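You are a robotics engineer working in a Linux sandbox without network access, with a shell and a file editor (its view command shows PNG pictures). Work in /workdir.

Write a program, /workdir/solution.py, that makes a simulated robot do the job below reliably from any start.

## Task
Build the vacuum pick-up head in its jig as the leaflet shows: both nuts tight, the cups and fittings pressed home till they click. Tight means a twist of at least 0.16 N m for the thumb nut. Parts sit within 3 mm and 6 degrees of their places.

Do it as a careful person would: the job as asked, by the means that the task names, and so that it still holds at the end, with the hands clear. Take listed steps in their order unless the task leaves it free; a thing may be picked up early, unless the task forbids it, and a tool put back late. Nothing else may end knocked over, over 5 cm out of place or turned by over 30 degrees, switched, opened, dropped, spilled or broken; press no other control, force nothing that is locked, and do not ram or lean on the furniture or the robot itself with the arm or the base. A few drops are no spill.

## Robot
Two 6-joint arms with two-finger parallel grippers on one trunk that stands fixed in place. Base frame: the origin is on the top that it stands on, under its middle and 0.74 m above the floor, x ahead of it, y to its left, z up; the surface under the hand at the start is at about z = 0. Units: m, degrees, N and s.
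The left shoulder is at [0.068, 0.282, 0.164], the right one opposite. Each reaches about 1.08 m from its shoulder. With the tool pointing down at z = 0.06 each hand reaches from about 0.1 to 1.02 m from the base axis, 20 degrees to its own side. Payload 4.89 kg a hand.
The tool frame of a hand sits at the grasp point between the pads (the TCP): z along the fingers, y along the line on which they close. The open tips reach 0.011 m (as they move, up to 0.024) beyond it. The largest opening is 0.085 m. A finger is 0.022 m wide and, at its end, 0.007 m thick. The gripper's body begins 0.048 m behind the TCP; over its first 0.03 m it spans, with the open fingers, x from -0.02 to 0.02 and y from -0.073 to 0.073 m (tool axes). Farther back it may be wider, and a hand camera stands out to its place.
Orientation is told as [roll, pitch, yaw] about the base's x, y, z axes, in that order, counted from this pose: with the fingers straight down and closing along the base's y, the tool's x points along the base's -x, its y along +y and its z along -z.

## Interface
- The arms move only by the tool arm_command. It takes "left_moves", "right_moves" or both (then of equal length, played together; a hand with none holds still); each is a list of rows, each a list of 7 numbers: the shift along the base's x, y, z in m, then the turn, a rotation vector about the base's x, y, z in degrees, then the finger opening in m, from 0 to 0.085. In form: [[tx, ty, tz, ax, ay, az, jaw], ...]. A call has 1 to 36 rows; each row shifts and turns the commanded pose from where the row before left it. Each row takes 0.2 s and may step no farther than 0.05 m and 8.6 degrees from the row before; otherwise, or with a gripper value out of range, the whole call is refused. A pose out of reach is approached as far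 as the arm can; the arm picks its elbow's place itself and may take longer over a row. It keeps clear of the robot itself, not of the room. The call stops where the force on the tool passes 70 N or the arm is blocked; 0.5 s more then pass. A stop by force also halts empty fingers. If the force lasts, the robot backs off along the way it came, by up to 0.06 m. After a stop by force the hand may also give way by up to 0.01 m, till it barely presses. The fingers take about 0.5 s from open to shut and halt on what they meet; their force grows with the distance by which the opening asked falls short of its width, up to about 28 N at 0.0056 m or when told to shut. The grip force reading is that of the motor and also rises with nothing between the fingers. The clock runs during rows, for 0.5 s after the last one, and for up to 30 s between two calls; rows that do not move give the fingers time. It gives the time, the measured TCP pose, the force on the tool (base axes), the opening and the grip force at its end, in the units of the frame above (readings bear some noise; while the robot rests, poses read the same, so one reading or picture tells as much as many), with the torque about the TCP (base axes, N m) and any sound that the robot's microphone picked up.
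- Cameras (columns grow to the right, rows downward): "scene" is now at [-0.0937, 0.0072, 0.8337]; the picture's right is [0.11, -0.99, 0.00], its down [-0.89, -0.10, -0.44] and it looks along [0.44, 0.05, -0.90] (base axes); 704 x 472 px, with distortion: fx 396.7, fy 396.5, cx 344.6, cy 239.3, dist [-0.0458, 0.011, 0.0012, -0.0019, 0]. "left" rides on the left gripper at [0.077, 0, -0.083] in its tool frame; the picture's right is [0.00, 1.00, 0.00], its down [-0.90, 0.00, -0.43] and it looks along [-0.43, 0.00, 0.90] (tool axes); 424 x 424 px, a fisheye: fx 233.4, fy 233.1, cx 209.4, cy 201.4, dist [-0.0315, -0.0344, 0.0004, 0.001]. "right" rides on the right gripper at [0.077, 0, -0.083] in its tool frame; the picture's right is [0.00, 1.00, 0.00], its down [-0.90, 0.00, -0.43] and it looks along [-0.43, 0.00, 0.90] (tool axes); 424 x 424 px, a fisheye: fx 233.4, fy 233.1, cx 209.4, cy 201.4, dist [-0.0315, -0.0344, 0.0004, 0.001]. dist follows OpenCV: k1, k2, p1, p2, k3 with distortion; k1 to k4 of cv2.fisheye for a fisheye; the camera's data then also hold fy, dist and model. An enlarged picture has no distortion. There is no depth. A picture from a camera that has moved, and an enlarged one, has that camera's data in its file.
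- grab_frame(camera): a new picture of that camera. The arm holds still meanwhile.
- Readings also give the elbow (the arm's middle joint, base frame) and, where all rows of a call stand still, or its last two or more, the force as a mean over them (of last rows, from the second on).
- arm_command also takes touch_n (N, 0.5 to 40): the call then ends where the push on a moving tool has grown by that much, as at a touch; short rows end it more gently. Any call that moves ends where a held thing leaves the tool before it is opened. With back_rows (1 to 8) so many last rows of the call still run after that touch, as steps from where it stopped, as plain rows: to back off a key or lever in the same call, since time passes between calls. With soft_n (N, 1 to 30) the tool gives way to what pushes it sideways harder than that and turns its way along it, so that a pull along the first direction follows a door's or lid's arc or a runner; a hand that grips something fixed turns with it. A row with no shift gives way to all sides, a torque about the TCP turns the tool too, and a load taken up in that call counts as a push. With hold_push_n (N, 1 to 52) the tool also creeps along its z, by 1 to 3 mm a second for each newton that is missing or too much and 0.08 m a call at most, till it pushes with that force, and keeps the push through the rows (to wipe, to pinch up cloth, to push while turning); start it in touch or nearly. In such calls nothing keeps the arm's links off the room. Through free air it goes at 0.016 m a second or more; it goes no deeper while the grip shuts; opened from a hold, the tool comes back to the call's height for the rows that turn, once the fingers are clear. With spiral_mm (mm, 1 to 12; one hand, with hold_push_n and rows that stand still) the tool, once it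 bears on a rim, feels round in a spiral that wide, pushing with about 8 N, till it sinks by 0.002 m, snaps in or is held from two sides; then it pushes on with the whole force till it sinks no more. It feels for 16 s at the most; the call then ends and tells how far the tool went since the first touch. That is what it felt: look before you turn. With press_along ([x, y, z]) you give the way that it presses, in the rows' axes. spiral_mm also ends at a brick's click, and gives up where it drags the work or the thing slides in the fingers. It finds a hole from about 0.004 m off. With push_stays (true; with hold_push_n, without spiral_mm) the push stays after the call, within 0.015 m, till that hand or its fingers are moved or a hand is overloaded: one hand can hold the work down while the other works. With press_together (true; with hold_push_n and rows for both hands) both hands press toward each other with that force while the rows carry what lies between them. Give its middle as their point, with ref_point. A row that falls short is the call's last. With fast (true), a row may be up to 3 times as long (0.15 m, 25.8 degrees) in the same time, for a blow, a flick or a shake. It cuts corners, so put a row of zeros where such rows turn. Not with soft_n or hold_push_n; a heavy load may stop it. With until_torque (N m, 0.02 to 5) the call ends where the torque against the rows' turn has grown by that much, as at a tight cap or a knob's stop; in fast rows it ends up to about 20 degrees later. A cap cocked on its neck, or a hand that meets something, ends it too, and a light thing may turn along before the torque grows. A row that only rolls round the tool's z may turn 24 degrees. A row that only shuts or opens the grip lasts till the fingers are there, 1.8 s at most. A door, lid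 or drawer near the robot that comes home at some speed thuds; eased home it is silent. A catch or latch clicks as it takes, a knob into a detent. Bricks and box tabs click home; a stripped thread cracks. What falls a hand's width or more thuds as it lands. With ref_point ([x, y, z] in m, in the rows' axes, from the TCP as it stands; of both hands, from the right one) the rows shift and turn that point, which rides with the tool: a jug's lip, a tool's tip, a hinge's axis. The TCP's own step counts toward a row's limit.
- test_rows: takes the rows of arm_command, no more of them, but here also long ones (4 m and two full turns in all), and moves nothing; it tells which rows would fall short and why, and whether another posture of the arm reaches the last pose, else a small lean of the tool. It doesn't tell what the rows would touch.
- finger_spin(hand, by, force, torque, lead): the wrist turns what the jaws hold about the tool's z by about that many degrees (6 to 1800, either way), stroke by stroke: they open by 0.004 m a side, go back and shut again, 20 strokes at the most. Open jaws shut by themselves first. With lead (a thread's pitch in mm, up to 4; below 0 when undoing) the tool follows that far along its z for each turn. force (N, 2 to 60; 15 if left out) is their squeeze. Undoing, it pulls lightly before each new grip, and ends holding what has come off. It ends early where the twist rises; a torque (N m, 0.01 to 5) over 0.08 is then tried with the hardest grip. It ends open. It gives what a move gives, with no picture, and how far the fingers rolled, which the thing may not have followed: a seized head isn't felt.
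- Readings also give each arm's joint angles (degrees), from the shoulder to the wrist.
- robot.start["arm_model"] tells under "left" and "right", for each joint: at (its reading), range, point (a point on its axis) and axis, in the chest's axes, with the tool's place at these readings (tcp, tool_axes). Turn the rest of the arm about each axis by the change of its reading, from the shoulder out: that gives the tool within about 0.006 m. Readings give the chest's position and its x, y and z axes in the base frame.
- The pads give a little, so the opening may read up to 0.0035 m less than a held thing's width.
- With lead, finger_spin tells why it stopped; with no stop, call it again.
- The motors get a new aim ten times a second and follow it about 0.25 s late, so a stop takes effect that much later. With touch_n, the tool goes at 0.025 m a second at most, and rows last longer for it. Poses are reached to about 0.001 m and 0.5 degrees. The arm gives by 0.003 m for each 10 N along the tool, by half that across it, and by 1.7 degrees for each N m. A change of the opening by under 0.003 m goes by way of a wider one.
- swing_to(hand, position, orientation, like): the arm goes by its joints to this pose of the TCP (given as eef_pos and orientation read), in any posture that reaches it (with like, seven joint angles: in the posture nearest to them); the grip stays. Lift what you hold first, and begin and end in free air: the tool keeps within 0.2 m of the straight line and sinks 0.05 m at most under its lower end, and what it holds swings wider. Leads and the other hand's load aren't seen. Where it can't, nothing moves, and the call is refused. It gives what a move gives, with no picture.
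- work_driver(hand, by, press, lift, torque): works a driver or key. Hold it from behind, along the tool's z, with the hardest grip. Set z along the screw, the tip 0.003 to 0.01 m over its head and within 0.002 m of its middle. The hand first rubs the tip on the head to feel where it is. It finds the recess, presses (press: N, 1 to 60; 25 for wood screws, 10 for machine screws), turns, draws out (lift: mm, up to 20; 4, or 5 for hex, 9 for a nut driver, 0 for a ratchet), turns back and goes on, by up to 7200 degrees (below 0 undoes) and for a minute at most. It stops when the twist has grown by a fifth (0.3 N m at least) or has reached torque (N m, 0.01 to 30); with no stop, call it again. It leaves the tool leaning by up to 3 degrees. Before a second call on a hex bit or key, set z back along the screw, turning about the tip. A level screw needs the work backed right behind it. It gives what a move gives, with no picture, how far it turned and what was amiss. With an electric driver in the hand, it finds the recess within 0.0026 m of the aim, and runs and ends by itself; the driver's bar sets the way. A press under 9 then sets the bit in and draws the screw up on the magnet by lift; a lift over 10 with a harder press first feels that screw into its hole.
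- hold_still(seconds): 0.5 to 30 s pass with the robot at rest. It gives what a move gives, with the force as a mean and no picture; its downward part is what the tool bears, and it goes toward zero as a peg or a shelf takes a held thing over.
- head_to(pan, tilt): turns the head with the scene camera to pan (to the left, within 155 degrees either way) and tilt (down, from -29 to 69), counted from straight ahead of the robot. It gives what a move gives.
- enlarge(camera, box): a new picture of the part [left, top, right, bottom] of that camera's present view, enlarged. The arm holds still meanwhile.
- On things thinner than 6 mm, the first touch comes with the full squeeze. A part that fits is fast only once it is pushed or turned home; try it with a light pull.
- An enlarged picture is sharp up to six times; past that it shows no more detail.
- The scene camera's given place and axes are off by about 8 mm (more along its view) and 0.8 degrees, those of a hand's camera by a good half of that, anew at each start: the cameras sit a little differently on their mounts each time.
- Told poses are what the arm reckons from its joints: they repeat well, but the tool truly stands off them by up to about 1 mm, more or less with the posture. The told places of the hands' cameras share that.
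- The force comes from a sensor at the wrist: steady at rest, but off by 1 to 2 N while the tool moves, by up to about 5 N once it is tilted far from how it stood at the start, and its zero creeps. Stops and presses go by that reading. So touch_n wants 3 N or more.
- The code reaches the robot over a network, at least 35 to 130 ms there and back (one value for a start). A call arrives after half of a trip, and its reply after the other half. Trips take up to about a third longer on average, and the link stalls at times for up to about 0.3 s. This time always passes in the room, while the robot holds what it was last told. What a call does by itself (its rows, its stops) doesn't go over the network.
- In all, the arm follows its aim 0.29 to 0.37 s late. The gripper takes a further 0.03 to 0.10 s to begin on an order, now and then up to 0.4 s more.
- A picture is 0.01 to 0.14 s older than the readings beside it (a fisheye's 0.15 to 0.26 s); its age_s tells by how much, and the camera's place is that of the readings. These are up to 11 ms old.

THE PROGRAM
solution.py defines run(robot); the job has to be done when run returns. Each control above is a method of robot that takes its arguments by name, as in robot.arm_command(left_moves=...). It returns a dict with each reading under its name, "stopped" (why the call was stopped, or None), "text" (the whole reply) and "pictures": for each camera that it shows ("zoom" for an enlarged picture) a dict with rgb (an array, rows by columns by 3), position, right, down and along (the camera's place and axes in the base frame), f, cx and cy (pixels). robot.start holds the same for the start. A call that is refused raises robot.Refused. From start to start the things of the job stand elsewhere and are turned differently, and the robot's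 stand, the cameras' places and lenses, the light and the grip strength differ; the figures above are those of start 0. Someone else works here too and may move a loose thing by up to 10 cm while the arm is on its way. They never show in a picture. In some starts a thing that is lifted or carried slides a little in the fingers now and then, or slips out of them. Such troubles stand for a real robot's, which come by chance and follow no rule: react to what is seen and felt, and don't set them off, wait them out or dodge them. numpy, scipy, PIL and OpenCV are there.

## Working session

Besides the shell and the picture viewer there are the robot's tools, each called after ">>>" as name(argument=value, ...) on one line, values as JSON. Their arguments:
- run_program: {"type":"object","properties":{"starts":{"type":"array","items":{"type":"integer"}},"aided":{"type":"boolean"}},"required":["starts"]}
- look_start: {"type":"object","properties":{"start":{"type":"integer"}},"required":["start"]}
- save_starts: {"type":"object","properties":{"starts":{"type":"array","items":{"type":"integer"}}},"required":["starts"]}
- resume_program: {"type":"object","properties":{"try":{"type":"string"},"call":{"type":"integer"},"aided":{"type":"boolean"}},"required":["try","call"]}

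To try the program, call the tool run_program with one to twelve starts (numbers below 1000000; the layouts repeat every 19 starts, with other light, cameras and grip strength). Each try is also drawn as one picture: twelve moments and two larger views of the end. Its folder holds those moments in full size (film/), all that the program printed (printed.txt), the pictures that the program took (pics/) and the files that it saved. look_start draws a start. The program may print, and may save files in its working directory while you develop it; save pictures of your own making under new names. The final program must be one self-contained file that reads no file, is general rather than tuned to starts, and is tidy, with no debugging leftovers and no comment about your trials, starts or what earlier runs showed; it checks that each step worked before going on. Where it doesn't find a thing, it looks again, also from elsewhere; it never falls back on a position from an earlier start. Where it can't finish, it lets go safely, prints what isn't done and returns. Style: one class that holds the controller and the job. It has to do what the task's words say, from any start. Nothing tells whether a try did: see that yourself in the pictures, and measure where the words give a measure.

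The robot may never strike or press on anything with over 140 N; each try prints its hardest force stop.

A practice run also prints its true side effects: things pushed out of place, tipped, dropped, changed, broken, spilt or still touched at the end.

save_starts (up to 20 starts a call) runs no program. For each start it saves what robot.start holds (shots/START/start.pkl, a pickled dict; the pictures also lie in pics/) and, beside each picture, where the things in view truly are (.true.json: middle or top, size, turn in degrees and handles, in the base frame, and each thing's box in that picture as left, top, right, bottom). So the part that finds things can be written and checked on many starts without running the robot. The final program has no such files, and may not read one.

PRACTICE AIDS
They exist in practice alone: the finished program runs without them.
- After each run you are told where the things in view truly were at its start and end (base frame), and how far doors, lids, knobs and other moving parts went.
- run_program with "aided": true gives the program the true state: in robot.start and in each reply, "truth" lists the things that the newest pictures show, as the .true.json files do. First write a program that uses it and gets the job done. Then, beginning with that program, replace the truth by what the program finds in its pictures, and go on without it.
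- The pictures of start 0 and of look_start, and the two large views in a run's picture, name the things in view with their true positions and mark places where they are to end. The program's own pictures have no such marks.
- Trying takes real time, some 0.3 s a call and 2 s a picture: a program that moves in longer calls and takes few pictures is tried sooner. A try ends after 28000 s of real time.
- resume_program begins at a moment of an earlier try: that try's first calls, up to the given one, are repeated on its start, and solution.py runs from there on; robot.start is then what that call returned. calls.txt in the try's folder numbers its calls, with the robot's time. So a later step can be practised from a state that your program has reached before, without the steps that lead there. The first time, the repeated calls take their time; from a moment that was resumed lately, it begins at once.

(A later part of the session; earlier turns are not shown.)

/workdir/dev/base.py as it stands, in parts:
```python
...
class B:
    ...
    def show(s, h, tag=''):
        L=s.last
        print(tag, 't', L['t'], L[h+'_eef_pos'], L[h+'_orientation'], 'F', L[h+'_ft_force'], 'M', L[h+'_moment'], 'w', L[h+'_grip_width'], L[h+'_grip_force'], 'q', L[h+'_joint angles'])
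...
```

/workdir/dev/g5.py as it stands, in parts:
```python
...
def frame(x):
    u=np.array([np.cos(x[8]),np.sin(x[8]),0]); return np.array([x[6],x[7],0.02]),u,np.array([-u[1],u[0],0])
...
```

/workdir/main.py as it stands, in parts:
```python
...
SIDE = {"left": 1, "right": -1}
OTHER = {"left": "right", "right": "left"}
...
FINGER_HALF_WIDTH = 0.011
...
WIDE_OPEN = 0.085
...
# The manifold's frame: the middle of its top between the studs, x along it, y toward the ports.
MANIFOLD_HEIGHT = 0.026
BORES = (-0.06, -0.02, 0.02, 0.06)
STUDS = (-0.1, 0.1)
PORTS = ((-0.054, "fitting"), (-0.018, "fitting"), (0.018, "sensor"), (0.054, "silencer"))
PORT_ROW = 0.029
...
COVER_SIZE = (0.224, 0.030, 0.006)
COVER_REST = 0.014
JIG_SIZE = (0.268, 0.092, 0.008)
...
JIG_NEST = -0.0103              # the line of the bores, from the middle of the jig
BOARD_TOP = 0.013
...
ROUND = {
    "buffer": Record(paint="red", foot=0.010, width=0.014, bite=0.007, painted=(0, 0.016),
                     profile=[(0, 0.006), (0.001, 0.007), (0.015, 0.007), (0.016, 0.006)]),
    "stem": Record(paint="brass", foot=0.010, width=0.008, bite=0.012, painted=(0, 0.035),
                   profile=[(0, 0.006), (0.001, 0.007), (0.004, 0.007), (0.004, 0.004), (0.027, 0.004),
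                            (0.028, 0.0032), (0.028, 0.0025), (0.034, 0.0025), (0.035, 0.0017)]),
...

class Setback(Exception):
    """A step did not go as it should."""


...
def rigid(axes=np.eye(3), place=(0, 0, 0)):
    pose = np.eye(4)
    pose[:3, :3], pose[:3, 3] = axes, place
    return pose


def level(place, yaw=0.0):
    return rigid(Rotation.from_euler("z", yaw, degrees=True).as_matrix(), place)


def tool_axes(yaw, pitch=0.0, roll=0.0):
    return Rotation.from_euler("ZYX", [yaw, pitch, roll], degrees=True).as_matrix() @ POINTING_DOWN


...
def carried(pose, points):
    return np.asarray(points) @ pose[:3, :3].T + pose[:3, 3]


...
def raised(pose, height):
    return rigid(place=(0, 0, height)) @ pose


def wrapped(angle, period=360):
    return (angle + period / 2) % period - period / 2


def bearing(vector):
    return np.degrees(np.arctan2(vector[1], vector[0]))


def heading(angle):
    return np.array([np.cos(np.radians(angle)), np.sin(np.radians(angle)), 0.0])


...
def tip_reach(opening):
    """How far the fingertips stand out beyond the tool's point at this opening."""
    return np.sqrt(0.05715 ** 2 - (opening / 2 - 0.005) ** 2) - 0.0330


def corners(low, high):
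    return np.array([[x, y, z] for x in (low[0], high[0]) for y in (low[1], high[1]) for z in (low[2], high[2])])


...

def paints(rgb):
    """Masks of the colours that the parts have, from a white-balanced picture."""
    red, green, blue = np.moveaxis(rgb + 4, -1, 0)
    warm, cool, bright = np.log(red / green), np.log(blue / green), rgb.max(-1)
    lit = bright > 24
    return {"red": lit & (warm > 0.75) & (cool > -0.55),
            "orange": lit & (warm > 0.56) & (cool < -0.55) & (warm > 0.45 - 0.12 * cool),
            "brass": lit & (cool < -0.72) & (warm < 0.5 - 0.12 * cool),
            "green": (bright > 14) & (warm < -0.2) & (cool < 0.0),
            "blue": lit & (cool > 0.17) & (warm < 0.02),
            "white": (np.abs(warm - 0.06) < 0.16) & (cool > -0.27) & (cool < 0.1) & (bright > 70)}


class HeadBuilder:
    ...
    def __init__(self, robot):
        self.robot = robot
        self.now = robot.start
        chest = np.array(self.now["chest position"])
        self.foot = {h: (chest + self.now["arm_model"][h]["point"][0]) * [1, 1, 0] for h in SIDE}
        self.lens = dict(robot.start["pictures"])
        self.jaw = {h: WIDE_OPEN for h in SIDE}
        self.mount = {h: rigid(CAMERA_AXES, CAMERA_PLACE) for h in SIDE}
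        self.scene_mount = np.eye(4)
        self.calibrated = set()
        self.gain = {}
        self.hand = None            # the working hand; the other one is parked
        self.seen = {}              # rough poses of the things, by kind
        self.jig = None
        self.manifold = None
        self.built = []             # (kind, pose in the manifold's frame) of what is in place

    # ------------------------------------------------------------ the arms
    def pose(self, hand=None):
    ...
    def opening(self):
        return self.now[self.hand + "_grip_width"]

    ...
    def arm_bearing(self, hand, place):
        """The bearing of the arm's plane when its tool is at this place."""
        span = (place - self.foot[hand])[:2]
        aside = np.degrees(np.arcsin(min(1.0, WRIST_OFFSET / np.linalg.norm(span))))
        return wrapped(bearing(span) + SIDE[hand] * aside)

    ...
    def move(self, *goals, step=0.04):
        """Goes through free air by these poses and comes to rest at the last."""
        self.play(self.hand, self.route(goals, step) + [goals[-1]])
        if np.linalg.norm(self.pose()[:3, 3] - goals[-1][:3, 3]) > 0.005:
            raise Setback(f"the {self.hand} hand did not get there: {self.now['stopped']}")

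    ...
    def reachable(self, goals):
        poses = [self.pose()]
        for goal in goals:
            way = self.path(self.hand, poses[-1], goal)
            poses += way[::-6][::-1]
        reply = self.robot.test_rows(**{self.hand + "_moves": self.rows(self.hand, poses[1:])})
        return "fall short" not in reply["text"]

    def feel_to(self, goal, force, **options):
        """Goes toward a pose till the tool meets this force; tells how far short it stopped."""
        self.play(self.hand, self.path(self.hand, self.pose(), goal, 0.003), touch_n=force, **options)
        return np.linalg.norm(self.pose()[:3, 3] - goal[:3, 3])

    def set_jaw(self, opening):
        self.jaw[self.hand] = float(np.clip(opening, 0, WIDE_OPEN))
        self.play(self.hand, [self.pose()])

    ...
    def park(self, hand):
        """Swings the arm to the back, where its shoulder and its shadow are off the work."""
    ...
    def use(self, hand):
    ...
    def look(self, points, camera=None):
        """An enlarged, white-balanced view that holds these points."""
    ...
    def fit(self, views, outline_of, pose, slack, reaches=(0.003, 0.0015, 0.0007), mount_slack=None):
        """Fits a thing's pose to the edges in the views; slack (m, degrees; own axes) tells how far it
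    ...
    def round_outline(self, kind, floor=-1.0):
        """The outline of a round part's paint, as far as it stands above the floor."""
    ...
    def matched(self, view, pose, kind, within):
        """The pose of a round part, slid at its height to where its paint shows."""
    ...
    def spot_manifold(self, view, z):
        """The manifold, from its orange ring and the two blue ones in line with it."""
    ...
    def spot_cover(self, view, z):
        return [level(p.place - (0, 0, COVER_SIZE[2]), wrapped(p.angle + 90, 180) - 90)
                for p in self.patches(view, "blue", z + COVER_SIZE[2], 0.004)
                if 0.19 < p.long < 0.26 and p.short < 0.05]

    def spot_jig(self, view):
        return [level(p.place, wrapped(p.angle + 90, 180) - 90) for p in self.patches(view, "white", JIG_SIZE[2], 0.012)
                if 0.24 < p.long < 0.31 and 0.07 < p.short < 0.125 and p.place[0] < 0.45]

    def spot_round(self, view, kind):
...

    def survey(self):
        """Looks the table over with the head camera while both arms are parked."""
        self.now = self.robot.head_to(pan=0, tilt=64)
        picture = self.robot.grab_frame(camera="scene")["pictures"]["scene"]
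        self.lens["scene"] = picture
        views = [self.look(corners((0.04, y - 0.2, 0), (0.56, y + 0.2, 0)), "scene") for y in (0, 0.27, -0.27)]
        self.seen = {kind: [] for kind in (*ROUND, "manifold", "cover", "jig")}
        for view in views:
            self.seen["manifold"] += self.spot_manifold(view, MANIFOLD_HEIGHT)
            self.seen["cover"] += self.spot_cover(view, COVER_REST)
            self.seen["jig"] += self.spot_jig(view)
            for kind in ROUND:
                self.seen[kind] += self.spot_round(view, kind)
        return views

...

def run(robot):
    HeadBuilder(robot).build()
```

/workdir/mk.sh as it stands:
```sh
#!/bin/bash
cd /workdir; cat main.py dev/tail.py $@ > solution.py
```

```bash
cd /workdir && python3 - <<'EOF'
import re
s=open('main.py').read()
s=s.replace("return np.sqrt(0.05715 ** 2 - (opening / 2 - 0.005) ** 2) - 0.0330","return np.sqrt(0.05715 ** 2 - (opening / 2 - 0.006) ** 2) - 0.03285")
s=s.replace('''MANIFOLD_HEIGHT = 0.026
''','''MANIFOLD_HEIGHT = 0.026
MANIFOLD_BOXES = (((-0.115, -0.017, -0.026), (0.115, 0.017, 0)), ((-0.072, 0.017, -0.026), (0.072, 0.041, 0)))
''')
s=s.replace('''

class Setback''','''
# Where a part's foot first meets its seat and where it ends, in the manifold's frame.
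SEAT = {"buffer": (0, -0.0205), "stem": (0, -0.0045), "cover": (0.0305, 0), "nut": (0.015, 0.006),
        "fitting": (0, -0.007), "sensor": (0, -0.007), "silencer": (0, -0.007), "cup": (0.0305, 0.0235)}
LEAFLET = ([("manifold", 0, 0)] + [(kind, x, 0) for kind in ("buffer", "stem") for x in BORES] + [("cover", 0, 0)]
           + [("nut", x, 0) for x in STUDS] + [(kind, x, PORT_ROW) for x, kind in PORTS] + [("cup", x, 0) for x in BORES])


class Setback''')
s=s.replace('''def paints(rgb):''','''def gap(points, boxes):
    """The least distance from the points to the boxes."""
    local = [(carried(np.linalg.inv(pose), points), low, high) for pose, low, high in boxes]
    return min((np.linalg.norm(np.maximum(np.maximum(low - p, p - high), 0), axis=-1).min() for p, low, high in local),
               default=1.0)


def boxes_of(kind, pose):
    """The boxes that a thing fills."""
    if kind == "manifold":
        return [(pose, low, high) for low, high in MANIFOLD_BOXES]
    if kind == "jig":
        half = np.array(JIG_SIZE) * (0.5, 0.5, 0)
        return [(pose, -half - (0, 0, JIG_SIZE[2]), half)]
    size = COVER_SIZE if kind == "cover" else (ROUND[kind].width,) * 2 + (ROUND[kind].profile[-1][0],)
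    half = np.array(size) * (0.5, 0.5, 0)
    return [(pose, -half, half + (0, 0, size[2]))]


def paints(rgb):''')
a=s.index('    def survey(self):')
b=s.index('def run(robot):')
s=s[:a]+'''    def note(self, views):
        """Takes stock of the loose things that these views show."""
        self.seen = {kind: [] for kind in (*ROUND, "manifold", "cover")}
        for view in views:
            self.seen["manifold"] = self.seen["manifold"] or self.spot_manifold(view, MANIFOLD_HEIGHT)
            self.seen["cover"] = self.seen["cover"] or self.spot_cover(view, COVER_REST)
        if self.seated:
            self.seen["manifold"] = []
        taken = [box for pose in self.seen["manifold"] + [self.manifold] * self.seated for box in boxes_of("manifold", pose)]
        found = [(score, kind, pose) for view in views for kind in ROUND for score, pose in self.spot_round(view, kind)]
        for score, kind, pose in sorted(found, key=lambda entry: -entry[0]):
            if gap(pose[None, :3, 3], taken) > 0.011 and self.nearest_column(pose[:3, 3])[0] > 0.085:
                self.seen[kind].append(pose)
                taken.append((pose, (-0.004, -0.004, -1), (0.004, 0.004, 1)))

    def survey(self):
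        """Looks the table over with the head camera, both arms parked."""
        if self.hand:
            self.park(self.hand)
        self.now = self.robot.head_to(pan=0, tilt=64)
        self.lens["scene"] = self.robot.grab_frame(camera="scene")["pictures"]["scene"]
        views = [self.look(corners((0.04, y - 0.2, 0), (0.56, y + 0.2, 0)), "scene") for y in (0, 0.27, -0.27)]
        self.note(views)
        if self.jig is None:
            self.jig = next(iter(self.spot_jig(views[0])), None)

    def shift_survey(self, shift):
        """Takes the head camera's error out of what it has seen and will see."""
        shift = rigid(place=shift * (1, 1, 0))
        self.scene_mount = shift @ self.scene_mount
        self.seen = {kind: [shift @ pose for pose in poses] for kind, poses in self.seen.items()}

    def rings_view(self, margin=0.018):
        view = self.look(carried(self.manifold, corners((-0.054 - margin, PORT_ROW - margin, 0),
                                                        (0.054 + margin, PORT_ROW + margin, 0))))
        view.boxes += self.built_boxes()
        return view

    def calibrate(self):
        """Fits the hand camera's mount to pictures of the manifold's rings from all round."""
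        hand = self.hand
        middle = carried(self.manifold, (0, PORT_ROW, 0))
        arm = self.arm_bearing(hand, middle)
        self.jaw[hand] = WIDE_OPEN
        self.move(rigid(tool_axes(arm), middle + (0, 0, 0.17)))
        if not self.seated:
            self.find_manifold()
            middle = carried(self.manifold, (0, PORT_ROW, 0))
        views = []
        for turn, pitch, height, ahead in ((0, 0, 0.17, 0), (-60, -15, 0.11, -0.01), (-130, 0, 0.10, 0.03), (-60, 0, 0.09, 0),
                                           (0, 15, 0.10, 0.02), (65, 0, 0.08, -0.02), (130, 0, 0.11, 0.03)):
            self.move(rigid(tool_axes(arm + turn, pitch), middle + ahead * heading(arm + turn) + (0, 0, height)))
            views.append(self.rings_view(0.024))
        self.manifold, share = self.fit(views, self.ring_outline, self.manifold, (0.01, 0.01, 0.0005, 0, 0, 3),
                                        (0.009, 0.004, 0.002, 0.001), (0.005, 0.005, 0.005, 0.7, 0.7, 0.7))
        if share < 0.6:
            raise Setback("the camera could not be calibrated")
        self.mount[hand] = np.linalg.inv(views[0].tool) @ views[0].pose
        self.calibrated.add(hand)

    def find_manifold(self):
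        middle = carried(self.manifold, (0, PORT_ROW, 0))
        view = self.look(corners(middle - (0.13, 0.13, 0), middle + (0.13, 0.13, 0)))
        found = self.spot_manifold(view, MANIFOLD_HEIGHT)
        if not found:
            raise Setback("the manifold is not where it was")
        self.manifold, _ = self.fit([view], self.ring_outline, found[0], (0.01, 0.01, 0, 0, 0, 3))

    def find_jig(self):
        self.move(rigid(tool_axes(self.lengthwise(self.jig)), self.jig[:3, 3] + (0, 0, 0.2)))
        view = self.look(carried(self.jig, corners((-0.16, -0.08, 0), (0.16, 0.08, 0))))
        for rough in self.spot_jig(view):
            jig, share = self.fit([view], self.jig_outline, rough, (0.01, 0.01, 0, 0, 0, 3), (0.006, 0.003, 0.0015))
            if share > 0.6:
                self.shift_survey(jig[:3, 3] - self.jig[:3, 3])
                self.jig = jig
                return
        raise Setback("the jig was not found")

    def track_manifold(self):
        """Follows the manifold's play in its jig."""
        pose, share = self.fit([self.rings_view()], self.ring_outline, self.manifold, (0.001, 0.001, 0, 0, 0, 0.3),
                               (0.002, 0.001, 0.0007))
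        if share > 0.5:
            self.manifold = pose

    def built_boxes(self):
        return [box for kind, pose in self.built if kind != "buffer" for box in boxes_of(kind, self.manifold @ pose)]

    # ------------------------------------------------------------ gripping
    def nearest_column(self, place):
        """Distance and bearing to the nearest upright part of the robot itself."""
        spans = [(column - place)[:2] for column in (np.zeros(3), *self.foot.values())]
        span = min(spans, key=np.linalg.norm)
        return np.linalg.norm(span), bearing(span)

    def lengthwise(self, pose):
        """The tool's yaw that puts the fingers on the long sides of a thing."""
        arm = self.arm_bearing(self.hand, pose[:3, 3])
        return 90 * -SIDE[self.hand] + wrapped(bearing(pose[:3, 0]) - 90, 180)

    def obstacles(self, but):
        boxes = boxes_of("jig", self.jig) + boxes_of("manifold", self.manifold) + self.built_boxes()
        return boxes + [box for kind in (*ROUND, "cover") for pose in self.seen[kind]
                        if np.linalg.norm(pose[:2, 3] - but[:2]) > 0.012 for box in boxes_of(kind, pose)]

    def headroom(self):
        """The height from which on things pass over all that stands on the table."""
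        return max([0.048] + [pose[2, 3] + high[2] for pose, _, high in self.built_boxes()]) + 0.012

    @staticmethod
    def gripper_points(opening):
        tip, inner = tip_reach(opening), opening / 2
        rungs = [(0.011, 0, 0), (0.011, 0.008, 0), (0.011, 0.008, 0.009), (0.011, 0.008, 0.018), (0.011, 0.018, 0.026),
                 (0.02, 0.035, 0.04)]
        return np.array([[x * half, side * (inner + out), tip - back]
                         for half, out, back in rungs for x in (-1, -0.5, 0, 0.5, 1) for side in (-1, 1)])

    @staticmethod
    def grasp_pose(point, yaw, pitch, width):
        """The tool's pose that has its fingertips at this point when they close on this width."""
        axes = tool_axes(yaw, pitch)
        return rigid(axes, point - axes[:, 2] * tip_reach(width))

    def way_to(self, goal, floor):
        """Poses that lead to a goal: up, away from the robot's columns, across and down."""
        def clear(pose):
            pose = raised(pose, max(0, floor - pose[2, 3]))
            distance, direction = self.nearest_column(pose[:3, 3])
            return [pose, rigid(place=-(0.2 - distance) * heading(direction)) @ pose] if distance < 0.17 else [pose]

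        here = self.pose()
        if np.linalg.norm(here[:2, 3] - goal[:2, 3]) < 0.03 and np.trace(here[:3, :3].T @ goal[:3, :3]) > 2.9:
            return [goal]
        return clear(here) + clear(goal)[::-1] + [goal]

    def plan_grasp(self, kind, pose):
        """A yaw and pitch with room for the fingers at which the working hand reaches an upright part."""
        part, place = ROUND[kind], pose[:3, 3]
        distance, direction = self.nearest_column(place)
        wish = direction if distance < 0.19 else 0
        obstacles = self.obstacles(place)
        flats = self.flats(pose) if kind in ("fitting", "silencer") else None
        yaws = wish + np.arange(-180, 180, 15) if flats is None else flats + np.arange(-180, 180, 60)
        arm = self.arm_bearing(self.hand, place)
        options = []
        for pitch in (0, -8, -15, -22) if distance < 0.145 else (0,):
            for yaw in yaws:
                if abs(wrapped(yaw - arm)) < 168 and (pitch == 0 or abs(wrapped(yaw - wish)) < 35):
                    grasp = self.round_grasp(kind, place, yaw, pitch)
                    room = gap(carried(grasp, self.gripper_points(part.width + 0.012)), obstacles)
                    options.append((abs(wrapped(yaw - wish)) / 20 - pitch / 6 - 2000 * min(room, 0.008), yaw, pitch))
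        for _, yaw, pitch in sorted(options)[:14]:
            grasp = self.round_grasp(kind, place, yaw, pitch)
            nearer = rigid(place=0.004 * heading(direction)) @ grasp
            if self.reachable(self.way_to(raised(nearer, 0.05), 0.11) + [nearer]):
                return yaw, pitch
        return None

    def flats(self, pose):
        """A yaw of the tool that suits a hexagon, whose flats run along its row on the board."""
        others = [other[:3, 3] - pose[:3, 3] for other in self.seen["cup"]]
        return bearing(others[0] - others[1]) if len(others) > 1 else None

    def round_grasp(self, kind, place, yaw, pitch):
        part = ROUND[kind]
        bite = part.bite + FINGER_HALF_WIDTH * abs(np.sin(np.radians(pitch))) * 0.7
        return self.grasp_pose(place + (0, 0, bite), yaw, pitch, part.width)

    def settle(self, goal, steps=(0.003, 0.0015, 0)):
        """Comes down on a pose in short steps, each of which takes out what the last one missed."""
        for height in steps:
            self.move(raised(goal, height))

    def grip(self, grasp, width, pose):
        """Comes down round a thing and closes on it."""
        drop = self.pose()[2, 3] - grasp[2, 3]
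        self.move(raised(grasp, drop - 0.003))
        if self.feel_to(grasp, 6) > 0.002:
            raise Setback("the fingers met something on their way down")
        self.set_jaw(0)
        self.now = self.robot.hold_still(seconds=0.5)
        if not -0.004 < self.opening() - width < 0.003:
            raise Setback("the fingers did not close on the part")
        self.held = np.linalg.inv(self.pose()) @ pose
        self.held[1, 3] = (np.linalg.inv(grasp) @ pose)[1, 3]

    def lift(self, height):
        here = self.pose()
        self.move(raised(here, 0.012), step=0.006)
        self.move(raised(here, height - (here @ self.held)[2, 3]))

    def release(self, play=0.006):
        self.set_jaw(self.opening() + play)
        self.held = None
        self.move(raised(self.pose(), 0.045), step=0.015)

    def round_box(self, kind, pose, margin):
        half = ROUND[kind].width / 2 + margin
        return carried(pose, corners((-half, -half, -margin / 2), (half, half, ROUND[kind].profile[-1][0] + margin / 2)))

    def fetch_round(self, kind):
        """Takes the next part of a kind off the table."""
        part = ROUND[kind]
        if not self.seen[kind]:
            raise Setback(f"no {kind} is in sight")
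        guess = self.seen[kind].pop(0)
        far = "right" if guess[1, 3] > 0 else "left"
        for hand in (far, OTHER[far]) if kind != "nut" else ("right", "left"):
            self.use(hand)
            self.jaw[hand] = part.width + 0.012
            plan = self.plan_grasp(kind, guess)
            if plan:
                break
        else:
            raise Setback(f"the {kind} is out of reach")
        rise = part.profile[-1][0] - part.bite + 0.02
        self.move(*self.way_to(raised(self.round_grasp(kind, guess[:3, 3], *plan), rise), self.headroom() + 0.03))
        for within in (0.02, 0.004):
            view = self.look(self.round_box(kind, guess, within + 0.006))
            pose, score = self.matched(view, level(guess[:3, 3], plan[0]), kind, within)
            pose, share = self.fit([view], self.round_outline(kind, BOARD_TOP + 0.001 if part.foot else 0.001), pose,
                                   (0.003, 0.003, 0, 0, 0, 0), (0.002, 0.001, 0.0007))
            if score < 0.45 or share < 0.4:
                raise Setback(f"the {kind} is not where it was")
            grasp = self.round_grasp(kind, pose[:3, 3], *plan)
            if np.linalg.norm(pose[:2, 3] - guess[:2, 3]) < 0.003:
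                break
            guess = pose
            self.move(raised(grasp, rise))
        self.move(raised(grasp, rise - 0.014))
        self.grip(grasp, part.width, pose)
        self.lift(self.headroom())

    def check_held(self, kind):
        """Measures how the part sits in the fingers."""
        pose = self.pose() @ self.held
        view = self.look(self.round_box(kind, pose, 0.008))
        pose, share = self.fit([view], self.round_outline(kind), pose, (0.002, 0.0005, 0.0003, 0, 3, 0))
        self.held = np.linalg.inv(view.tool) @ pose

    def tool_for(self, pose):
        return pose @ np.linalg.inv(self.held)

    # ------------------------------------------------------------ the job
    def seat_manifold(self):
        self.manifold = self.seen["manifold"][0]
        self.use("right")
        self.find_jig()
        self.jaw[self.hand] = 0.074
        for height in (0.15, 0.05):
            grasp = self.grasp_pose(carried(self.manifold, (0, 0.012, -0.018)), self.lengthwise(self.manifold), 0, 0.058)
            self.move(*self.way_to(raised(grasp, height), 0.15))
            if height > 0.1:
                self.find_manifold()
        self.manifold, share = self.fit([self.rings_view()], self.ring_outline, self.manifold, (0.003, 0.003, 0, 0, 0, 2))
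        grasp = self.grasp_pose(carried(self.manifold, (0, 0.012, -0.018)), self.lengthwise(self.manifold), 0, 0.058)
        self.grip(grasp, 0.058, self.manifold)
        self.lift(self.headroom() + MANIFOLD_HEIGHT)
        target = self.jig @ rigid(place=(0, JIG_NEST, MANIFOLD_HEIGHT))
        self.move(self.tool_for(raised(target, self.headroom() - JIG_SIZE[2])), step=0.02)
        self.manifold = self.pose() @ self.held
        view = self.rings_view()
        pose, share = self.fit([view], self.ring_outline, self.manifold, (0.002, 0.0005, 0.0005, 0.5, 2, 0.5))
        self.held = np.linalg.inv(view.tool) @ pose
        self.settle(self.tool_for(raised(target, 0.022)))
        self.feel_to(self.tool_for(raised(target, -0.002)), 10)
        self.manifold = target
        self.release(0.012)
        self.seated = True
        self.seen["manifold"] = []
        self.move(raised(self.pose(), 0.03))
        self.fit([self.rings_view()], self.ring_outline, self.manifold, (0.002, 0.002, 0.002, 1, 1, 1))
        self.track_manifold()

    def seat_cover(self):
        self.use("right")
        guess = self.seen["cover"].pop()
        self.jaw[self.hand] = 0.046
        yaw = self.lengthwise(guess)
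        self.move(*self.way_to(rigid(tool_axes(yaw), guess[:3, 3] + (0, 0, 0.16)), 0.12))
        view = self.look(carried(guess, corners((-0.14, -0.06, 0), (0.14, 0.06, 0))))
        pose, share = self.fit([view], self.cover_outline, guess, (0.01, 0.01, 0, 0, 0, 3), (0.012, 0.004, 0.0015, 0.0007))
        grasp = self.grasp_pose(carried(pose, (0, 0, 0.001)), self.lengthwise(pose), 0, COVER_SIZE[1])
        self.move(raised(grasp, 0.02))
        self.grip(grasp, COVER_SIZE[1], pose)
        self.lift(self.headroom())
        self.move(self.tool_for(raised(self.manifold, SEAT["cover"][0] + 0.015)), step=0.02)
        pose = self.pose() @ self.held
        view = self.look(carried(pose, corners((-0.12, -0.04, 0), (0.12, 0.04, 0))))
        pose, share = self.fit([view], self.cover_outline, pose, (0.002, 0.0005, 0.0005, 0.5, 2, 0.5))
        self.held = np.linalg.inv(view.tool) @ pose
        self.track_manifold()
        self.settle(self.tool_for(raised(self.manifold, SEAT["cover"][0] + 0.003)))
        self.feel_to(self.tool_for(raised(self.manifold, -0.002)), 10)
        self.release(0.010)

    def seat_round(self, kind, x, y):
        entry, home = SEAT[kind]
        self.fetch_round(kind)

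        def seat(z):
            return self.tool_for(self.manifold @ level((x, y, z), 90))

        self.move(*self.way_to(seat(entry + 0.02), self.pose()[2, 3]), step=0.025)
        self.track_manifold()
        self.check_held(kind)
        self.settle(seat(entry + 0.003))
        if kind == "buffer":
            self.feel_to(seat(-0.006), 6)
        elif kind == "stem":
            self.feel_to(seat(home - 0.001), 6)
        elif kind == "nut":
            self.feel_to(seat(home), 4)
            for _ in range(4):
                self.now = self.robot.finger_spin(hand=self.hand, by=1080, lead=1.0, torque=0.25)
                if (self.pose() @ self.held)[2, 3] < self.manifold[2, 3] + home + 0.0005:
                    break
            self.jaw[self.hand] = self.opening()
        else:
            self.feel_to(seat(home - 0.004), 6)
            self.feel_to(seat(home - 0.010), 25)
        self.release()
        self.look(self.round_box(kind, self.manifold @ level((x, y, home)), 0.02))

    def build(self):
        for hand in SIDE:
            self.park(hand)
        self.survey()
        for kind, x, y in LEAFLET:
            if kind == "manifold":
                self.seat_manifold()
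                continue
            if kind == "cover":
                self.seat_cover()
            else:
                self.seat_round(kind, x, y)
            self.built.append((kind, level((x, y, SEAT[kind][1]))))
        self.move(raised(self.pose(), 0.1))


'''+s[b:]
s=s.replace('''        self.manifold = None
''','''        self.manifold = None
        self.seated = False         # whether the manifold is in the jig
        self.held = None            # the pose of the held thing in the tool's frame
''')
open('main.py','w').write(s)
EOF
./mk.sh; python3 -c "import ast;ast.parse(open('/workdir/solution.py').read())"; python3 -m pyflakes solution.py 2>/dev/null | head
```

```text
(no output)
```

```bash
cd /workdir && python3 - <<'EOF'
s=open('main.py').read()
s=s.replace('''        self.held = np.linalg.inv(self.pose()) @ pose
        self.held[1, 3] = (np.linalg.inv(grasp) @ pose)[1, 3]
''','''        miss = carried(np.linalg.inv(grasp), self.pose()[:3, 3])
        self.held = rigid(place=miss * (-1, 0, -1)) @ np.linalg.inv(grasp) @ pose
''')
s=s.replace('''        arm = self.arm_bearing(self.hand, pose[:3, 3])
        return 90 * -SIDE''','''        return 90 * -SIDE''')
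open('main.py','w').write(s)
EOF
./mk.sh
```

```text
(no output)
```

>>> run_program(starts=[0,4])

```text
start 0: the program ran to its end; ended at 471 s after 276 calls; force stops 0; side effects: none; picture: runs/009_start0/film.png
truly, at the start (base frame, m): vacuum manifold middle [0.435, 0.251, 0.021], turned -72.0 degrees; cover plate middle [0.391, -0.212, 0.017], turned -108.0 degrees; cup stem middle [0.194, 0.247, 0.028], turned -116.0 degrees; stem buffer middle [0.127, 0.228, 0.018], turned -116.0 degrees; cup stem middle [0.174, 0.206, 0.028], turned -116.0 degrees; stem buffer middle [0.107, 0.187, 0.018], turned -116.0 degrees; cup stem middle [0.153, 0.164, 0.028], turned -116.0 degrees; stem buffer middle [0.086, 0.146, 0.018], turned -116.0 degrees; cup stem middle [0.133, 0.123, 0.028], turned -116.0 degrees; suction cup middle [0.22, -0.185, 0.022], turned -99.0 degrees; suction cup middle [0.212, -0.23, 0.022], turned -99.0 degrees; suction cup middle [0.205, -0.276, 0.022], turned -99.0 degrees; suction cup middle [0.197, -0.321, 0.022], turned -99.0 degrees; air fitting middle [0.256, -0.284, 0.021], turned -99.0 degrees; air fitting middle [0.271, -0.193, 0.021], turned -99.0 degrees; vacuum sensor middle [0.249, -0.329, 0.027], turned -99.0 degrees
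truly, at the end (base frame, m): vacuum manifold middle [0.237, 0.035, 0.029], turned -90.0 degrees; cover plate middle [0.225, 0.035, 0.037], turned -90.0 degrees; cup stem middle [0.225, 0.015, 0.046], turned -121.0 degrees; cup stem middle [0.225, -0.025, 0.046], turned -118.0 degrees; cup stem middle [0.226, 0.095, 0.046], turned -120.0 degrees; cup stem middle [0.225, 0.055, 0.046], turned 20.0 degrees; suction cup middle [0.22, -0.185, 0.022], turned -99.0 degrees; suction cup middle [0.212, -0.23, 0.022], turned -99.0 degrees; suction cup middle [0.205, -0.276, 0.022], turned -99.0 degrees; suction cup middle [0.197, -0.321, 0.022], turned -99.0 degrees; air fitting middle [0.256, -0.284, 0.021], turned -99.0 degrees; air fitting middle [0.271, -0.193, 0.021], turned -99.0 degrees; vacuum sensor middle [0.249, -0.329, 0.027], turned -99.0 degrees; exhaust silencer middle [0.264, -0.239, 0.027], turned -99.0 degrees; thumb nut middle [0.226, 0.135, 0.052], turned -97.0 degrees; thumb nut middle [0.457, 0.003, 0.008], turned -57.0 degrees
Traceback (most recent call last):
  File "solution.py", line 978, in run
    experiment(b) if 'experiment' in globals() else b.build()
                                                    ~~~~~~~^^
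  File "solution.py", line 926, in build
    self.seat_round(kind, x, y)
    ~~~~~~~~~~~~~~~^^^^^^^^^^^^
  File "solution.py", line 889, in seat_round
    self.fetch_round(kind)
    ~~~~~~~~~~~~~~~~^^^^^^
  File "solution.py", line 814, in fetch_round
    raise Setback(f"the {kind} is not where it was")
<run_path>.Setback: the nut is not where it was

start 4: the program ran to its end; ended at 680 s after 391 calls; force stops 0; side effects: none; picture: runs/009_start4/film.png
truly, at the start (base frame, m): vacuum manifold middle [0.382, 0.169, 0.021], turned -107.0 degrees; cover plate middle [0.352, -0.349, 0.017], turned -97.0 degrees; stem buffer middle [0.163, 0.27, 0.018], turned -117.0 degrees; cup stem middle [0.209, 0.247, 0.028], turned -117.0 degrees; stem buffer middle [0.142, 0.229, 0.018], turned -117.0 degrees; cup stem middle [0.188, 0.206, 0.028], turned -117.0 degrees; stem buffer middle [0.121, 0.188, 0.018], turned -117.0 degrees; cup stem middle [0.167, 0.165, 0.028], turned -117.0 degrees; stem buffer middle [0.1, 0.148, 0.018], turned -117.0 degrees; cup stem middle [0.146, 0.124, 0.028], turned -117.0 degrees; suction cup middle [0.203, -0.277, 0.022], turned -103.0 degrees; suction cup middle [0.193, -0.322, 0.022], turned -103.0 degrees; suction cup middle [0.183, -0.367, 0.022], turned -103.0 degrees; suction cup middle [0.173, -0.412, 0.022], turned -103.0 degrees; air fitting middle [0.234, -0.378, 0.021], turned -103.0 degrees; air fitting middle [0.254, -0.288, 0.021], turned -103.0 degrees
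truly, at the end (base frame, m): vacuum manifold middle [0.237, -0.065, 0.029], turned -90.0 degrees; cover plate middle [0.225, -0.065, 0.037], turned -90.0 degrees; suction cup middle [0.203, -0.277, 0.022], turned -103.0 degrees; suction cup middle [0.193, -0.322, 0.022], turned -103.0 degrees; suction cup middle [0.183, -0.367, 0.022], turned -103.0 degrees; suction cup middle [0.173, -0.412, 0.022], turned -103.0 degrees; air fitting middle [0.249, -0.046, 0.044], turned 20.0 degrees; air fitting middle [0.248, -0.011, 0.044], turned 162.0 degrees; vacuum sensor middle [0.224, -0.423, 0.027], turned -102.0 degrees; exhaust silencer middle [0.254, -0.119, 0.047], turned -121.0 degrees; thumb nut middle [0.225, -0.165, 0.053], turned -67.0 degrees; thumb nut middle [0.218, 0.012, 0.05], turned 1.0 degrees; fitting board middle [0.213, -0.35, 0.007], turned -103.0 degrees; plate rest middle [0.352, -0.349, 0.007], turned -97.0 degrees; stem board middle [0.154, 0.197, 0.007], turned -117.0 degrees; leaflet middle [0.615, -0.139, 0.133], turned -91.0 degrees
 else b.build()
                                                    ~~~~~~~^^
  File "solution.py", line 926, in build
    self.seat_round(kind, x, y)
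    ~~~~~~~~~~~~~~~^^^^^^^^^^^^
  File "solution.py", line 912, in seat_round
    self.release()
    ~~~~~~~~~~~~^^
  File "solution.py", line 785, in release
    self.move(raised(self.pose(), 0.045), step=0.015)
    ~~~~~~~~~^^^^^^^^^^^^^^^^^^^^^^^^^^^^^^^^^^^^^^^^
  File "solution.py", line 280, in move
    raise Setback(f"the {self.hand} hand did not get there: {self.now['stopped']}")
<run_path>.Setback: the left hand did not get there: None
```

```bash
cd /workdir; sed -n '/^#3[0-9] /,$p' runs/009_start0/log.txt | cut -c1-250 | awk 'NR<=95'
```

```text
#30 t62.1 arm_ r n14 j85  -> [232.1, 42.8, 207.5] [-0.2, -0.3, 89.5] F[0.4, 0.6, -0.2] M[-0.07, 0.05, 0.02] w85.1 g0.1 
   fit v[31] jig_outline share 0.90 pose [236.4 34.6 8.0] ypr[-90.5   0.    0. ] delta [0.1 -0.1 0.0] ypr[-0.1  0.   0. ]
#32 t65.9 arm_ r n14 j74  -> [434.9, 250.8, 177.5] [0.1, 0.1, 107.6] F[-0.3, -0.1, -0.4] M[0.04, -0.04, 0.02] w74.1 g0.0 
   fit v[33] ring_outline share 0.94 pose [424.1 247.1 26.0] ypr[-72.8   0.    0. ] delta [0.3 0.4 0.0] ypr[-0.1  0.   0. ]
#34 t67.8 arm_ r n5 j74  -> [435.8, 250.9, 78.4] [0.0, 0.1, 107.1] F[0.0, -0.1, 0.0] M[0.01, 0.0, 0.01] w74.1 g0.1 
   fit v[35] ring_outline share 0.96 pose [423.7 247.4 26.0] ypr[-72.9   0.    0. ] delta [-0.4 -0.3 0.0] ypr[-0.1  0.   0. ]
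#36 t69.2 arm_ r n3 j74  -> [435.0, 251.0, 75.4] [0.1, 0.1, 107.1] F[0.0, 0.3, 0.1] M[-0.02, 0.01, 0.02] w74.1 g0.0 
#37 t73.1 arm_ r n16 j74 {'touch_n': 6} -> [434.5, 250.8, 26.8] [-0.1, -0.4, 107.1] F[0.1, -0.2, -0.2] M[0.05, 0.04, 0.01] w74.1 g0.0 
#38 t74.9 arm_ r n1 j0  -> [435.1, 250.8, 27.2] [0.0, -0.3, 107.1] F[0.2, -0.5, -0.2] M[-0.04, 0.08, 0.04] w58.0 g27.8 
#39 t76.0 hold r n1 j0 {'seconds': 0.5} -> [435.1, 250.8, 27.2] [0.0, -0.3, 107.1] F[-1.2, -0.2, 1.7] M[-0.18, 0.06, 0.02] w58.0 g27.7 
#40 t77.7 arm_ r n5 j0  -> [435.0, 250.3, 39.2] [-0.1, -0.4, 107.1] F[0.1, 0.1, -4.6] M[0.03, 0.01, 0.0] w58.0 g27.9 
#41 t79.2 arm_ r n4 j0  -> [434.8, 251.1, 87.0] [-0.1, -0.4, 107.1] F[0.1, 0.3, -4.8] M[-0.04, 0.02, 0.01] w58.0 g28.0 
#42 t83.3 arm_ r n17 j0  -> [238.4, 34.7, 87.3] [0.3, 0.3, 89.6] F[0.2, 0.2, -4.0] M[0.01, 0.03, 0.02] w58.0 g27.6 
   fit v[43] ring_outline share 1.00 pose [226.3 34.7 86.3] ypr[-90.5  -0.4  -0.2] delta [0.2 -0.1 0.1] ypr[-0.1 -0.1  0.1]
#44 t84.7 arm_ r n3 j0  -> [238.3, 34.8, 60.1] [-0.3, -0.1, 89.6] F[0.2, -0.2, -4.0] M[0.04, 0.05, 0.02] w58.0 g28.2 
#45 t86.0 arm_ r n3 j0  -> [238.0, 34.9, 58.4] [0.2, -0.1, 89.6] F[-0.2, 0.2, -4.1] M[-0.02, -0.03, 0.03] w58.0 g28.0 
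#46 t87.3 arm_ r n3 j0  -> [238.0, 34.9, 57.4] [0.2, -0.1, 89.6] F[0.1, 0.1, -4.3] M[0.01, 0.01, 0.02] w58.0 g27.4 
#47 t89.9 arm_ r n9 j0 {'touch_n': 10} -> [237.7, 35.1, 35.2] [0.1, -0.2, 89.7] F[0.1, -0.1, 0.4] M[-0.08, 0.12, 0.01] w58.0 g28.1 
#48 t91.4 arm_ r n1 j70  -> [237.6, 35.0, 35.2] [0.2, -0.1, 89.6] F[0.3, 0.1, -0.2] M[0.02, 0.04, 0.0] w70.8 g0.1 
#49 t93.1 arm_ r n5 j70  -> [238.1, 34.5, 77.6] [0.1, 0.2, 89.6] F[0.0, 0.1, -0.7] M[0.01, 0.01, 0.0] w70.8 g0.0 
#50 t94.4 arm_ r n3 j70  -> [238.0, 34.5, 107.7] [0.1, 0.2, 89.6] F[0.4, 0.0, -0.7] M[0.02, 0.03, 0.0] w70.8 g0.0 
   fit v[51] ring_outline share 0.97 pose [225.4 34.8 34.0] ypr[-90.5  -0.    0. ] delta [-0.0 -0.6 -0.0] ypr[-0.1 -0.   0. ]
   fit v[52] ring_outline share 0.97 pose [225.4 34.8 34.0] ypr[-90.5   0.    0. ] delta [-0.1 -0.6 0.0] ypr[-0.1  0.   0. ]
#53 test every row is in reach
#54 t100.7 arm_ r n25 j26  -> [92.0, 146.9, 71.3] [0.0, -0.1, -122.3] F[0.2, -0.2, 0.3] M[0.05, 0.04, 0.04] w26.0 g0.1 
   fit v[55] outline share 0.93 pose [86.6 145.8 10.0] ypr[-122.2    0.     0. ] delta [-0.1 -0.0 0.0] ypr[0. 0. 0.]
#56 t102.3 arm_ r n3 j26  -> [86.5, 145.8, 70.2] [0.0, -0.1, -122.3] F[0.2, -0.1, -0.2] M[0.03, 0.04, 0.03] w26.0 g0.0 
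   fit v[57] outline share 0.99 pose [86.4 145.6 10.0] ypr[-122.2    0.     0. ] delta [0.0 0.0 0.0] ypr[0. 0. 0.]
#58 t103.8 arm_ r n3 j26  -> [86.7, 145.9, 56.3] [-0.2, 0.2, -121.8] F[0.5, 0.0, 0.1] M[0.0, 0.07, 0.01] w26.0 g0.1 
#59 t105.1 arm_ r n3 j26  -> [85.8, 144.9, 53.5] [0.0, -0.2, -122.3] F[0.2, 0.0, -0.2] M[0.02, 0.02, 0.0] w26.0 g0.1 
#60 t106.9 arm_ r n5 j26 {'touch_n': 6} -> [86.5, 146.2, 40.9] [0.2, 0.3, -122.3] F[-0.1, -0.2, -0.2] M[0.03, -0.02, 0.01] w26.0 g0.0 
#61 t108.0 arm_ r n1 j0  -> [86.5, 146.2, 41.1] [0.2, 0.3, -122.3] F[0.2, 0.0, 0.4] M[0.02, 0.02, 0.01] w14.0 g27.7 
#62 t109.1 hold r n1 j0 {'seconds': 0.5} -> [86.5, 146.2, 41.1] [0.2, 0.3, -122.3] F[0.3, 0.0, 0.3] M[0.0, 0.04, 0.02] w14.0 g27.5 
#63 t110.6 arm_ r n4 j0  -> [86.5, 146.2, 53.4] [0.2, 0.3, -122.3] F[0.3, 0.1, -0.4] M[-0.01, 0.04, -0.01] w14.0 g27.0 
#64 t111.9 arm_ r n3 j0  -> [86.6, 145.7, 91.0] [0.2, 0.3, -122.3] F[-0.1, -0.1, -0.6] M[0.03, -0.03, -0.01] w14.0 g28.1 
#65 t119.8 arm_ r n36 j0  -> [224.7, 94.0, 90.5] [0.0, -0.4, -0.4] F[-0.3, 0.3, -0.2] M[-0.01, -0.03, 0.02] w14.0 g27.7 
#66 t121.1 arm_ r n3 j0  -> [224.8, 94.2, 85.1] [0.0, -0.4, -0.4] F[0.1, -0.3, -0.2] M[0.07, 0.03, 0.02] w14.0 g28.3 
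   fit v[67] ring_outline share 0.79 pose [225.5 34.5 34.0] ypr[-90.6   0.    0. ] delta [0.2 0.1 0.0] ypr[-0.1  0.   0. ]
   fit v[68] outline share 1.00 pose [225.7 94.3 54.0] ypr[-0.4 -0.3 -0. ] delta [0.1 0.1 -0.0] ypr[-0.   0.1  0. ]
#69 t122.7 arm_ r n3 j0  -> [226.2, 94.2, 71.2] [0.0, 0.1, -0.4] F[0.1, 0.2, -0.2] M[-0.02, 0.01, 0.03] w14.0 g27.7 
#70 t124.0 arm_ r n3 j0  -> [225.1, 94.3, 69.1] [0.0, 0.1, -0.9] F[0.1, 0.1, -0.3] M[0.01, 0.02, 0.03] w14.0 g27.7 
#71 t125.3 arm_ r n3 j0  -> [225.0, 94.3, 67.9] [0.0, -0.4, -0.4] F[0.2, 0.2, -0.1] M[0.0, 0.04, 0.0] w14.0 g27.0 
#72 t126.7 arm_ r n3 j0 {'touch_n': 6} -> [224.9, 94.4, 59.6] [0.0, 0.1, -0.4] F[0.2, 0.2, -0.2] M[-0.02, 0.03, 0.03] w14.0 g28.1 
#73 t127.8 arm_ r n1 j20  -> [224.9, 94.4, 59.5] [0.0, 0.1, -0.4] F[0.2, 0.1, 0.1] M[-0.01, 0.04, 0.03] w19.6 g0.1 
#74 t129.7 arm_ r n6 j20  -> [225.0, 94.3, 104.8] [0.0, 0.1, -0.4] F[0.4, 0.4, -0.9] M[-0.05, 0.06, -0.01] w19.6 g0.0 
#76 test every row is in reach
#77 t132.8 arm_ r n10 j26  -> [112.8, 187.4, 69.7] [-0.3, 0.0, 0.1] F[0.0, 0.3, -0.1] M[-0.01, 0.02, 0.02] w25.5 g0.1 
   fit v[78] outline share 0.96 pose [106.6 187.2 10.0] ypr[0. 0. 0.] delta [-0.1 -0.0 0.0] ypr[0. 0. 0.]
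#79 t134.2 arm_ r n3 j26  -> [106.3, 187.3, 71.0] [0.2, -0.1, 0.1] F[0.5, 0.2, -0.3] M[-0.01, 0.08, 0.03] w25.5 g0.1 
   fit v[80] outline share 1.00 pose [106.7 187.2 10.0] ypr[0. 0. 0.] delta [0.0 0.1 0.0] ypr[0. 0. 0.]
#81 t135.7 arm_ r n3 j26  -> [106.8, 187.4, 56.0] [-0.3, -0.1, -0.4] F[0.3, -0.2, 0.0] M[0.06, 0.05, 0.01] w25.5 g0.0 
#82 t137.0 arm_ r n3 j26  -> [106.6, 187.3, 53.1] [0.2, -0.1, 0.1] F[0.4, 0.3, 0.0] M[-0.01, 0.07, 0.02] w25.5 g0.1 
#83 t138.5 arm_ r n4 j26 {'touch_n': 6} -> [106.6, 186.8, 40.9] [0.2, -0.1, 0.1] F[0.0, 0.2, -0.1] M[0.0, -0.01, 0.02] w25.5 g0.1 
#84 t139.6 arm_ r n1 j0  -> [106.6, 186.8, 40.8] [0.2, -0.1, 0.1] F[0.0, 0.0, -0.2] M[0.02, -0.01, 0.03] w14.0 g28.1 
#85 t140.7 hold r n1 j0 {'seconds': 0.5} -> [106.6, 186.8, 40.8] [0.2, -0.1, 0.1] F[0.0, -0.2, -0.2] M[0.03, -0.02, 0.02] w14.0 g27.5 
#86 t142.2 arm_ r n4 j0  -> [106.5, 187.1, 52.7] [0.2, -0.1, 0.1] F[0.1, -0.2, -0.5] M[0.04, 0.03, 0.0] w14.0 g27.4 
#87 t143.5 arm_ r n3 j0  -> [106.7, 186.9, 91.0] [0.2, -0.1, 0.1] F[0.1, 0.3, -0.7] M[-0.03, 0.02, 0.01] w14.0 g27.9 
#88 t147.0 arm_ r n14 j0  -> [226.2, 54.7, 84.8] [-0.1, 0.0, -0.4] F[0.0, -0.1, -0.3] M[0.05, -0.01, 0.01] w14.0 g27.8 
   fit v[89] ring_outline share 0.62 pose [225.5 34.8 34.0] ypr[-90.3   0.    0. ] delta [-0.3 -0.0 0.0] ypr[0.2 0.  0. ]
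   fit v[90] outline share 1.00 pose [226.5 54.7 53.9] ypr[-0.4  0.5 -0.1] delta [0.1 0.1 -0.1] ypr[-0.   0.5 -0. ]
#91 t148.6 arm_ r n3 j0  -> [225.1, 54.6, 70.7] [-0.1, 0.0, -0.4] F[0.1, -0.1, 0.2] M[0.01, 0.02, 0.02] w14.0 g28.0 
#92 t149.9 arm_ r n3 j0  -> [224.9, 54.5, 69.8] [-0.1, -0.5, -0.4] F[0.1, 0.0, -0.1] M[0.01, 0.02, 0.01] w14.0 g28.2 
#93 t151.2 arm_ r n3 j0  -> [225.2, 54.5, 67.7] [-0.1, -0.5, -0.4] F[0.2, 0.0, -0.3] M[0.01, 0.06, 0.01] w14.0 g28.0 
#94 t152.6 arm_ r n3 j0 {'touch_n': 6} -> [225.2, 54.7, 59.1] [-0.1, -0.5, -0.4] F[0.2, 0.0, -0.2] M[0.03, 0.04, 0.0] w14.0 g27.9 
#95 t153.7 arm_ r n1 j20  -> [225.2, 54.7, 59.1] [-0.1, -0.5, 0.1] F[0.2, -0.1, -0.5] M[0.02, 0.04, 0.0] w20.5 g0.0 
#96 t155.6 arm_ r n6 j20  -> [225.2, 54.9, 104.2] [-0.1, -0.5, 0.1] F[0.1, 0.3, -0.5] M[-0.03, 0.02, 0.03] w20.5 g0.0 
#98 test every row is in reach
#99 t158.9 arm_ r n11 j26  -> [132.4, 228.2, 70.4] [0.0, -0.1, 0.1] F[0.1, 0.0, 0.3] M[0.02, 0.05, 0.02] w26.5 g0.1 
   fit v[100] outline share 1.00 pose [126.8 228.3 10.0] ypr[0. 0. 0.] delta [-0.0 0.1 0.0] ypr[0. 0. 0.]
#101 t160.3 arm_ r n3 j26  -> [127.2, 228.6, 70.4] [0.0, -0.1, 0.1] F[0.3, 0.2, -0.4] M[-0.02, 0.05, 0.04] w26.5 g0.0 
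   fit v[102] outline share 1.00 pose [127.1 228.7 10.0] ypr[0. 0. 0.] delta [-0.0 0.0 0.0] ypr[0. 0. 0.]
#103 t161.8 arm_ r n3 j26  -> [127.3, 228.6, 56.3] [0.0, -0.1, -0.4] F[0.3, 0.2, 0.1] M[0.0, 0.03, 0.02] w26.5 g0.0 
#104 t163.1 arm_ r n3 j26  -> [127.3, 228.5, 53.2] [0.0, 0.4, 0.1] F[0.2, 0.5, -0.1] M[-0.06, 0.03, 0.01] w26.5 g0.1 
#105 t164.6 arm_ r n4 j26 {'touch_n': 6} -> [126.3, 228.8, 41.2] [0.0, -0.1, 0.1] F[0.0, 0.4, 0.1] M[-0.01, 0.01, 0.02] w26.5 g0.1 
#106 t165.7 arm_ r n1 j0  -> [126.3, 228.7, 41.1] [0.0, -0.1, 0.1] F[0.2, 0.4, 0.1] M[-0.01, 0.04, 0.02] w14.0 g27.5 
#107 t166.8 hold r n1 j0 {'seconds': 0.5} -> [126.3, 228.7, 41.1] [0.0, -0.1, 0.1] F[0.2, 0.1, 0.0] M[0.02, 0.04, 0.01] w14.0 g28.5 
#108 t168.3 arm_ r n4 j0  -> [126.3, 229.3, 53.1] [0.0, -0.1, 0.1] F[0.2, -0.1, -0.7] M[0.04, 0.03, 0.01] w14.0 g28.2 
#109 t169.6 arm_ r n3 j0  -> [126.2, 228.5, 91.2] [0.0, -0.1, 0.1] F[-0.1, 0.1, -1.1] M[-0.02, -0.01, 0.01] w14.0 g27.5 
#110 t173.5 arm_ r n16 j0  -> [224.3, 14.7, 84.8] [0.3, 0.0, -0.4] F[0.3, 0.4, -0.3] M[-0.07, 0.02, 0.02] w14.0 g27.5 
   fit v[111] ring_outline share 0.62 pose [225.6 34.6 34.0] ypr[-90.4   0.    0. ] delta [0.2 0.0 0.0] ypr[-0.1  0.   0. ]
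   fit v[112] outline share 1.00 pose [224.8 15.0 53.7] ypr[-0.4  1.3  0.3] delta [-0.2 0.1 0.0] ypr[ 0.   1.3 -0. ]
#113 t175.1 arm_ r n3 j0  -> [224.4, 14.5, 71.2] [-0.2, -1.5, -0.4] F[-0.1, 0.2, -0.2] M[-0.01, 0.0, 0.0] w14.0 g28.0 
#114 t176.4 arm_ r n3 j0  -> [224.3, 14.5, 69.4] [-0.2, -1.5, -0.4] F[0.2, 0.0, 0.1] M[0.02, 0.03, 0.02] w14.0 g28.3 
#115 t177.8 arm_ r n3 j0  -> [224.4, 14.5, 68.2] [-0.2, -1.0, -0.4] F[0.4, 0.3, -0.4] M[-0.01, 0.07, 0.02] w14.0 g27.8 
#116 t179.3 arm_ r n4 j0 {'touch_n': 6} -> [224.1, 13.9, 59.3] [0.4, -1.1, 0.1] F[0.3, 0.5, -0.3] M[0.04, 0.02, 0.01] w14.0 g27.6 
#117 t180.4 arm_ r n1 j20  -> [224.1, 13.9, 59.3] [0.4, -1.1, 0.1] F[0.0, 0.2, -0.1] M[0.0, -0.01, -0.01] w20.5 g0.1 
#118 t182.3 arm_ r n6 j20  -> [223.7, 13.7, 103.8] [0.4, -1.1, 0.1] F[-0.1, 0.1, -0.9] M[0.0, -0.01, 0.0] w20.5 g0.0 
#120 test every row is in reach
#121 t187.8 arm_ r n22 j26  -> [153.4, 269.9, 70.3] [-0.3, 0.1, 121.7] F[0.1, -0.3, 0.0] M[0.05, 0.03, 0.01] w26.5 g0.1 
   fit v[122] outline share 0.94 pose [146.9 269.7 10.0] ypr[121.9   0.    0. ] delta [0.1 -0.1 0.0] ypr[0. 0. 0.]
#123 t189.3 arm_ r n3 j26  -> [146.5, 270.0, 70.1] [0.1, -0.2, 122.2] F[0.6, 0.3, -0.4] M[-0.03, 0.07, 0.03] w26.5 g0.1 
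   fit v[124] outline share 0.98 pose [146.9 269.6 10.0] ypr[121.9   0.    0. ] delta [-0.1 -0.1 0.0] ypr[0. 0. 0.]
#125 t190.7 arm_ r n3 j26  -> [146.8, 269.1, 56.2] [0.1, -0.2, 121.6] F[-0.1, 0.3, -0.2] M[-0.02, 0.0, 0.03] w26.5 g0.0 
#126 t192.0 arm_ r n3 j26  -> [146.9, 270.0, 53.5] [-0.3, 0.1, 122.2] F[-0.2, 0.0, -0.1] M[0.03, -0.02, 0.01] w26.5 g0.1 
#127 t193.8 arm_ r n5 j26 {'touch_n': 6} -> [146.8, 269.2, 41.4] [0.2, -0.2, 121.6] F[0.4, 0.2, 0.2] M[-0.02, 0.07, 0.03] w26.5 g0.1 
```

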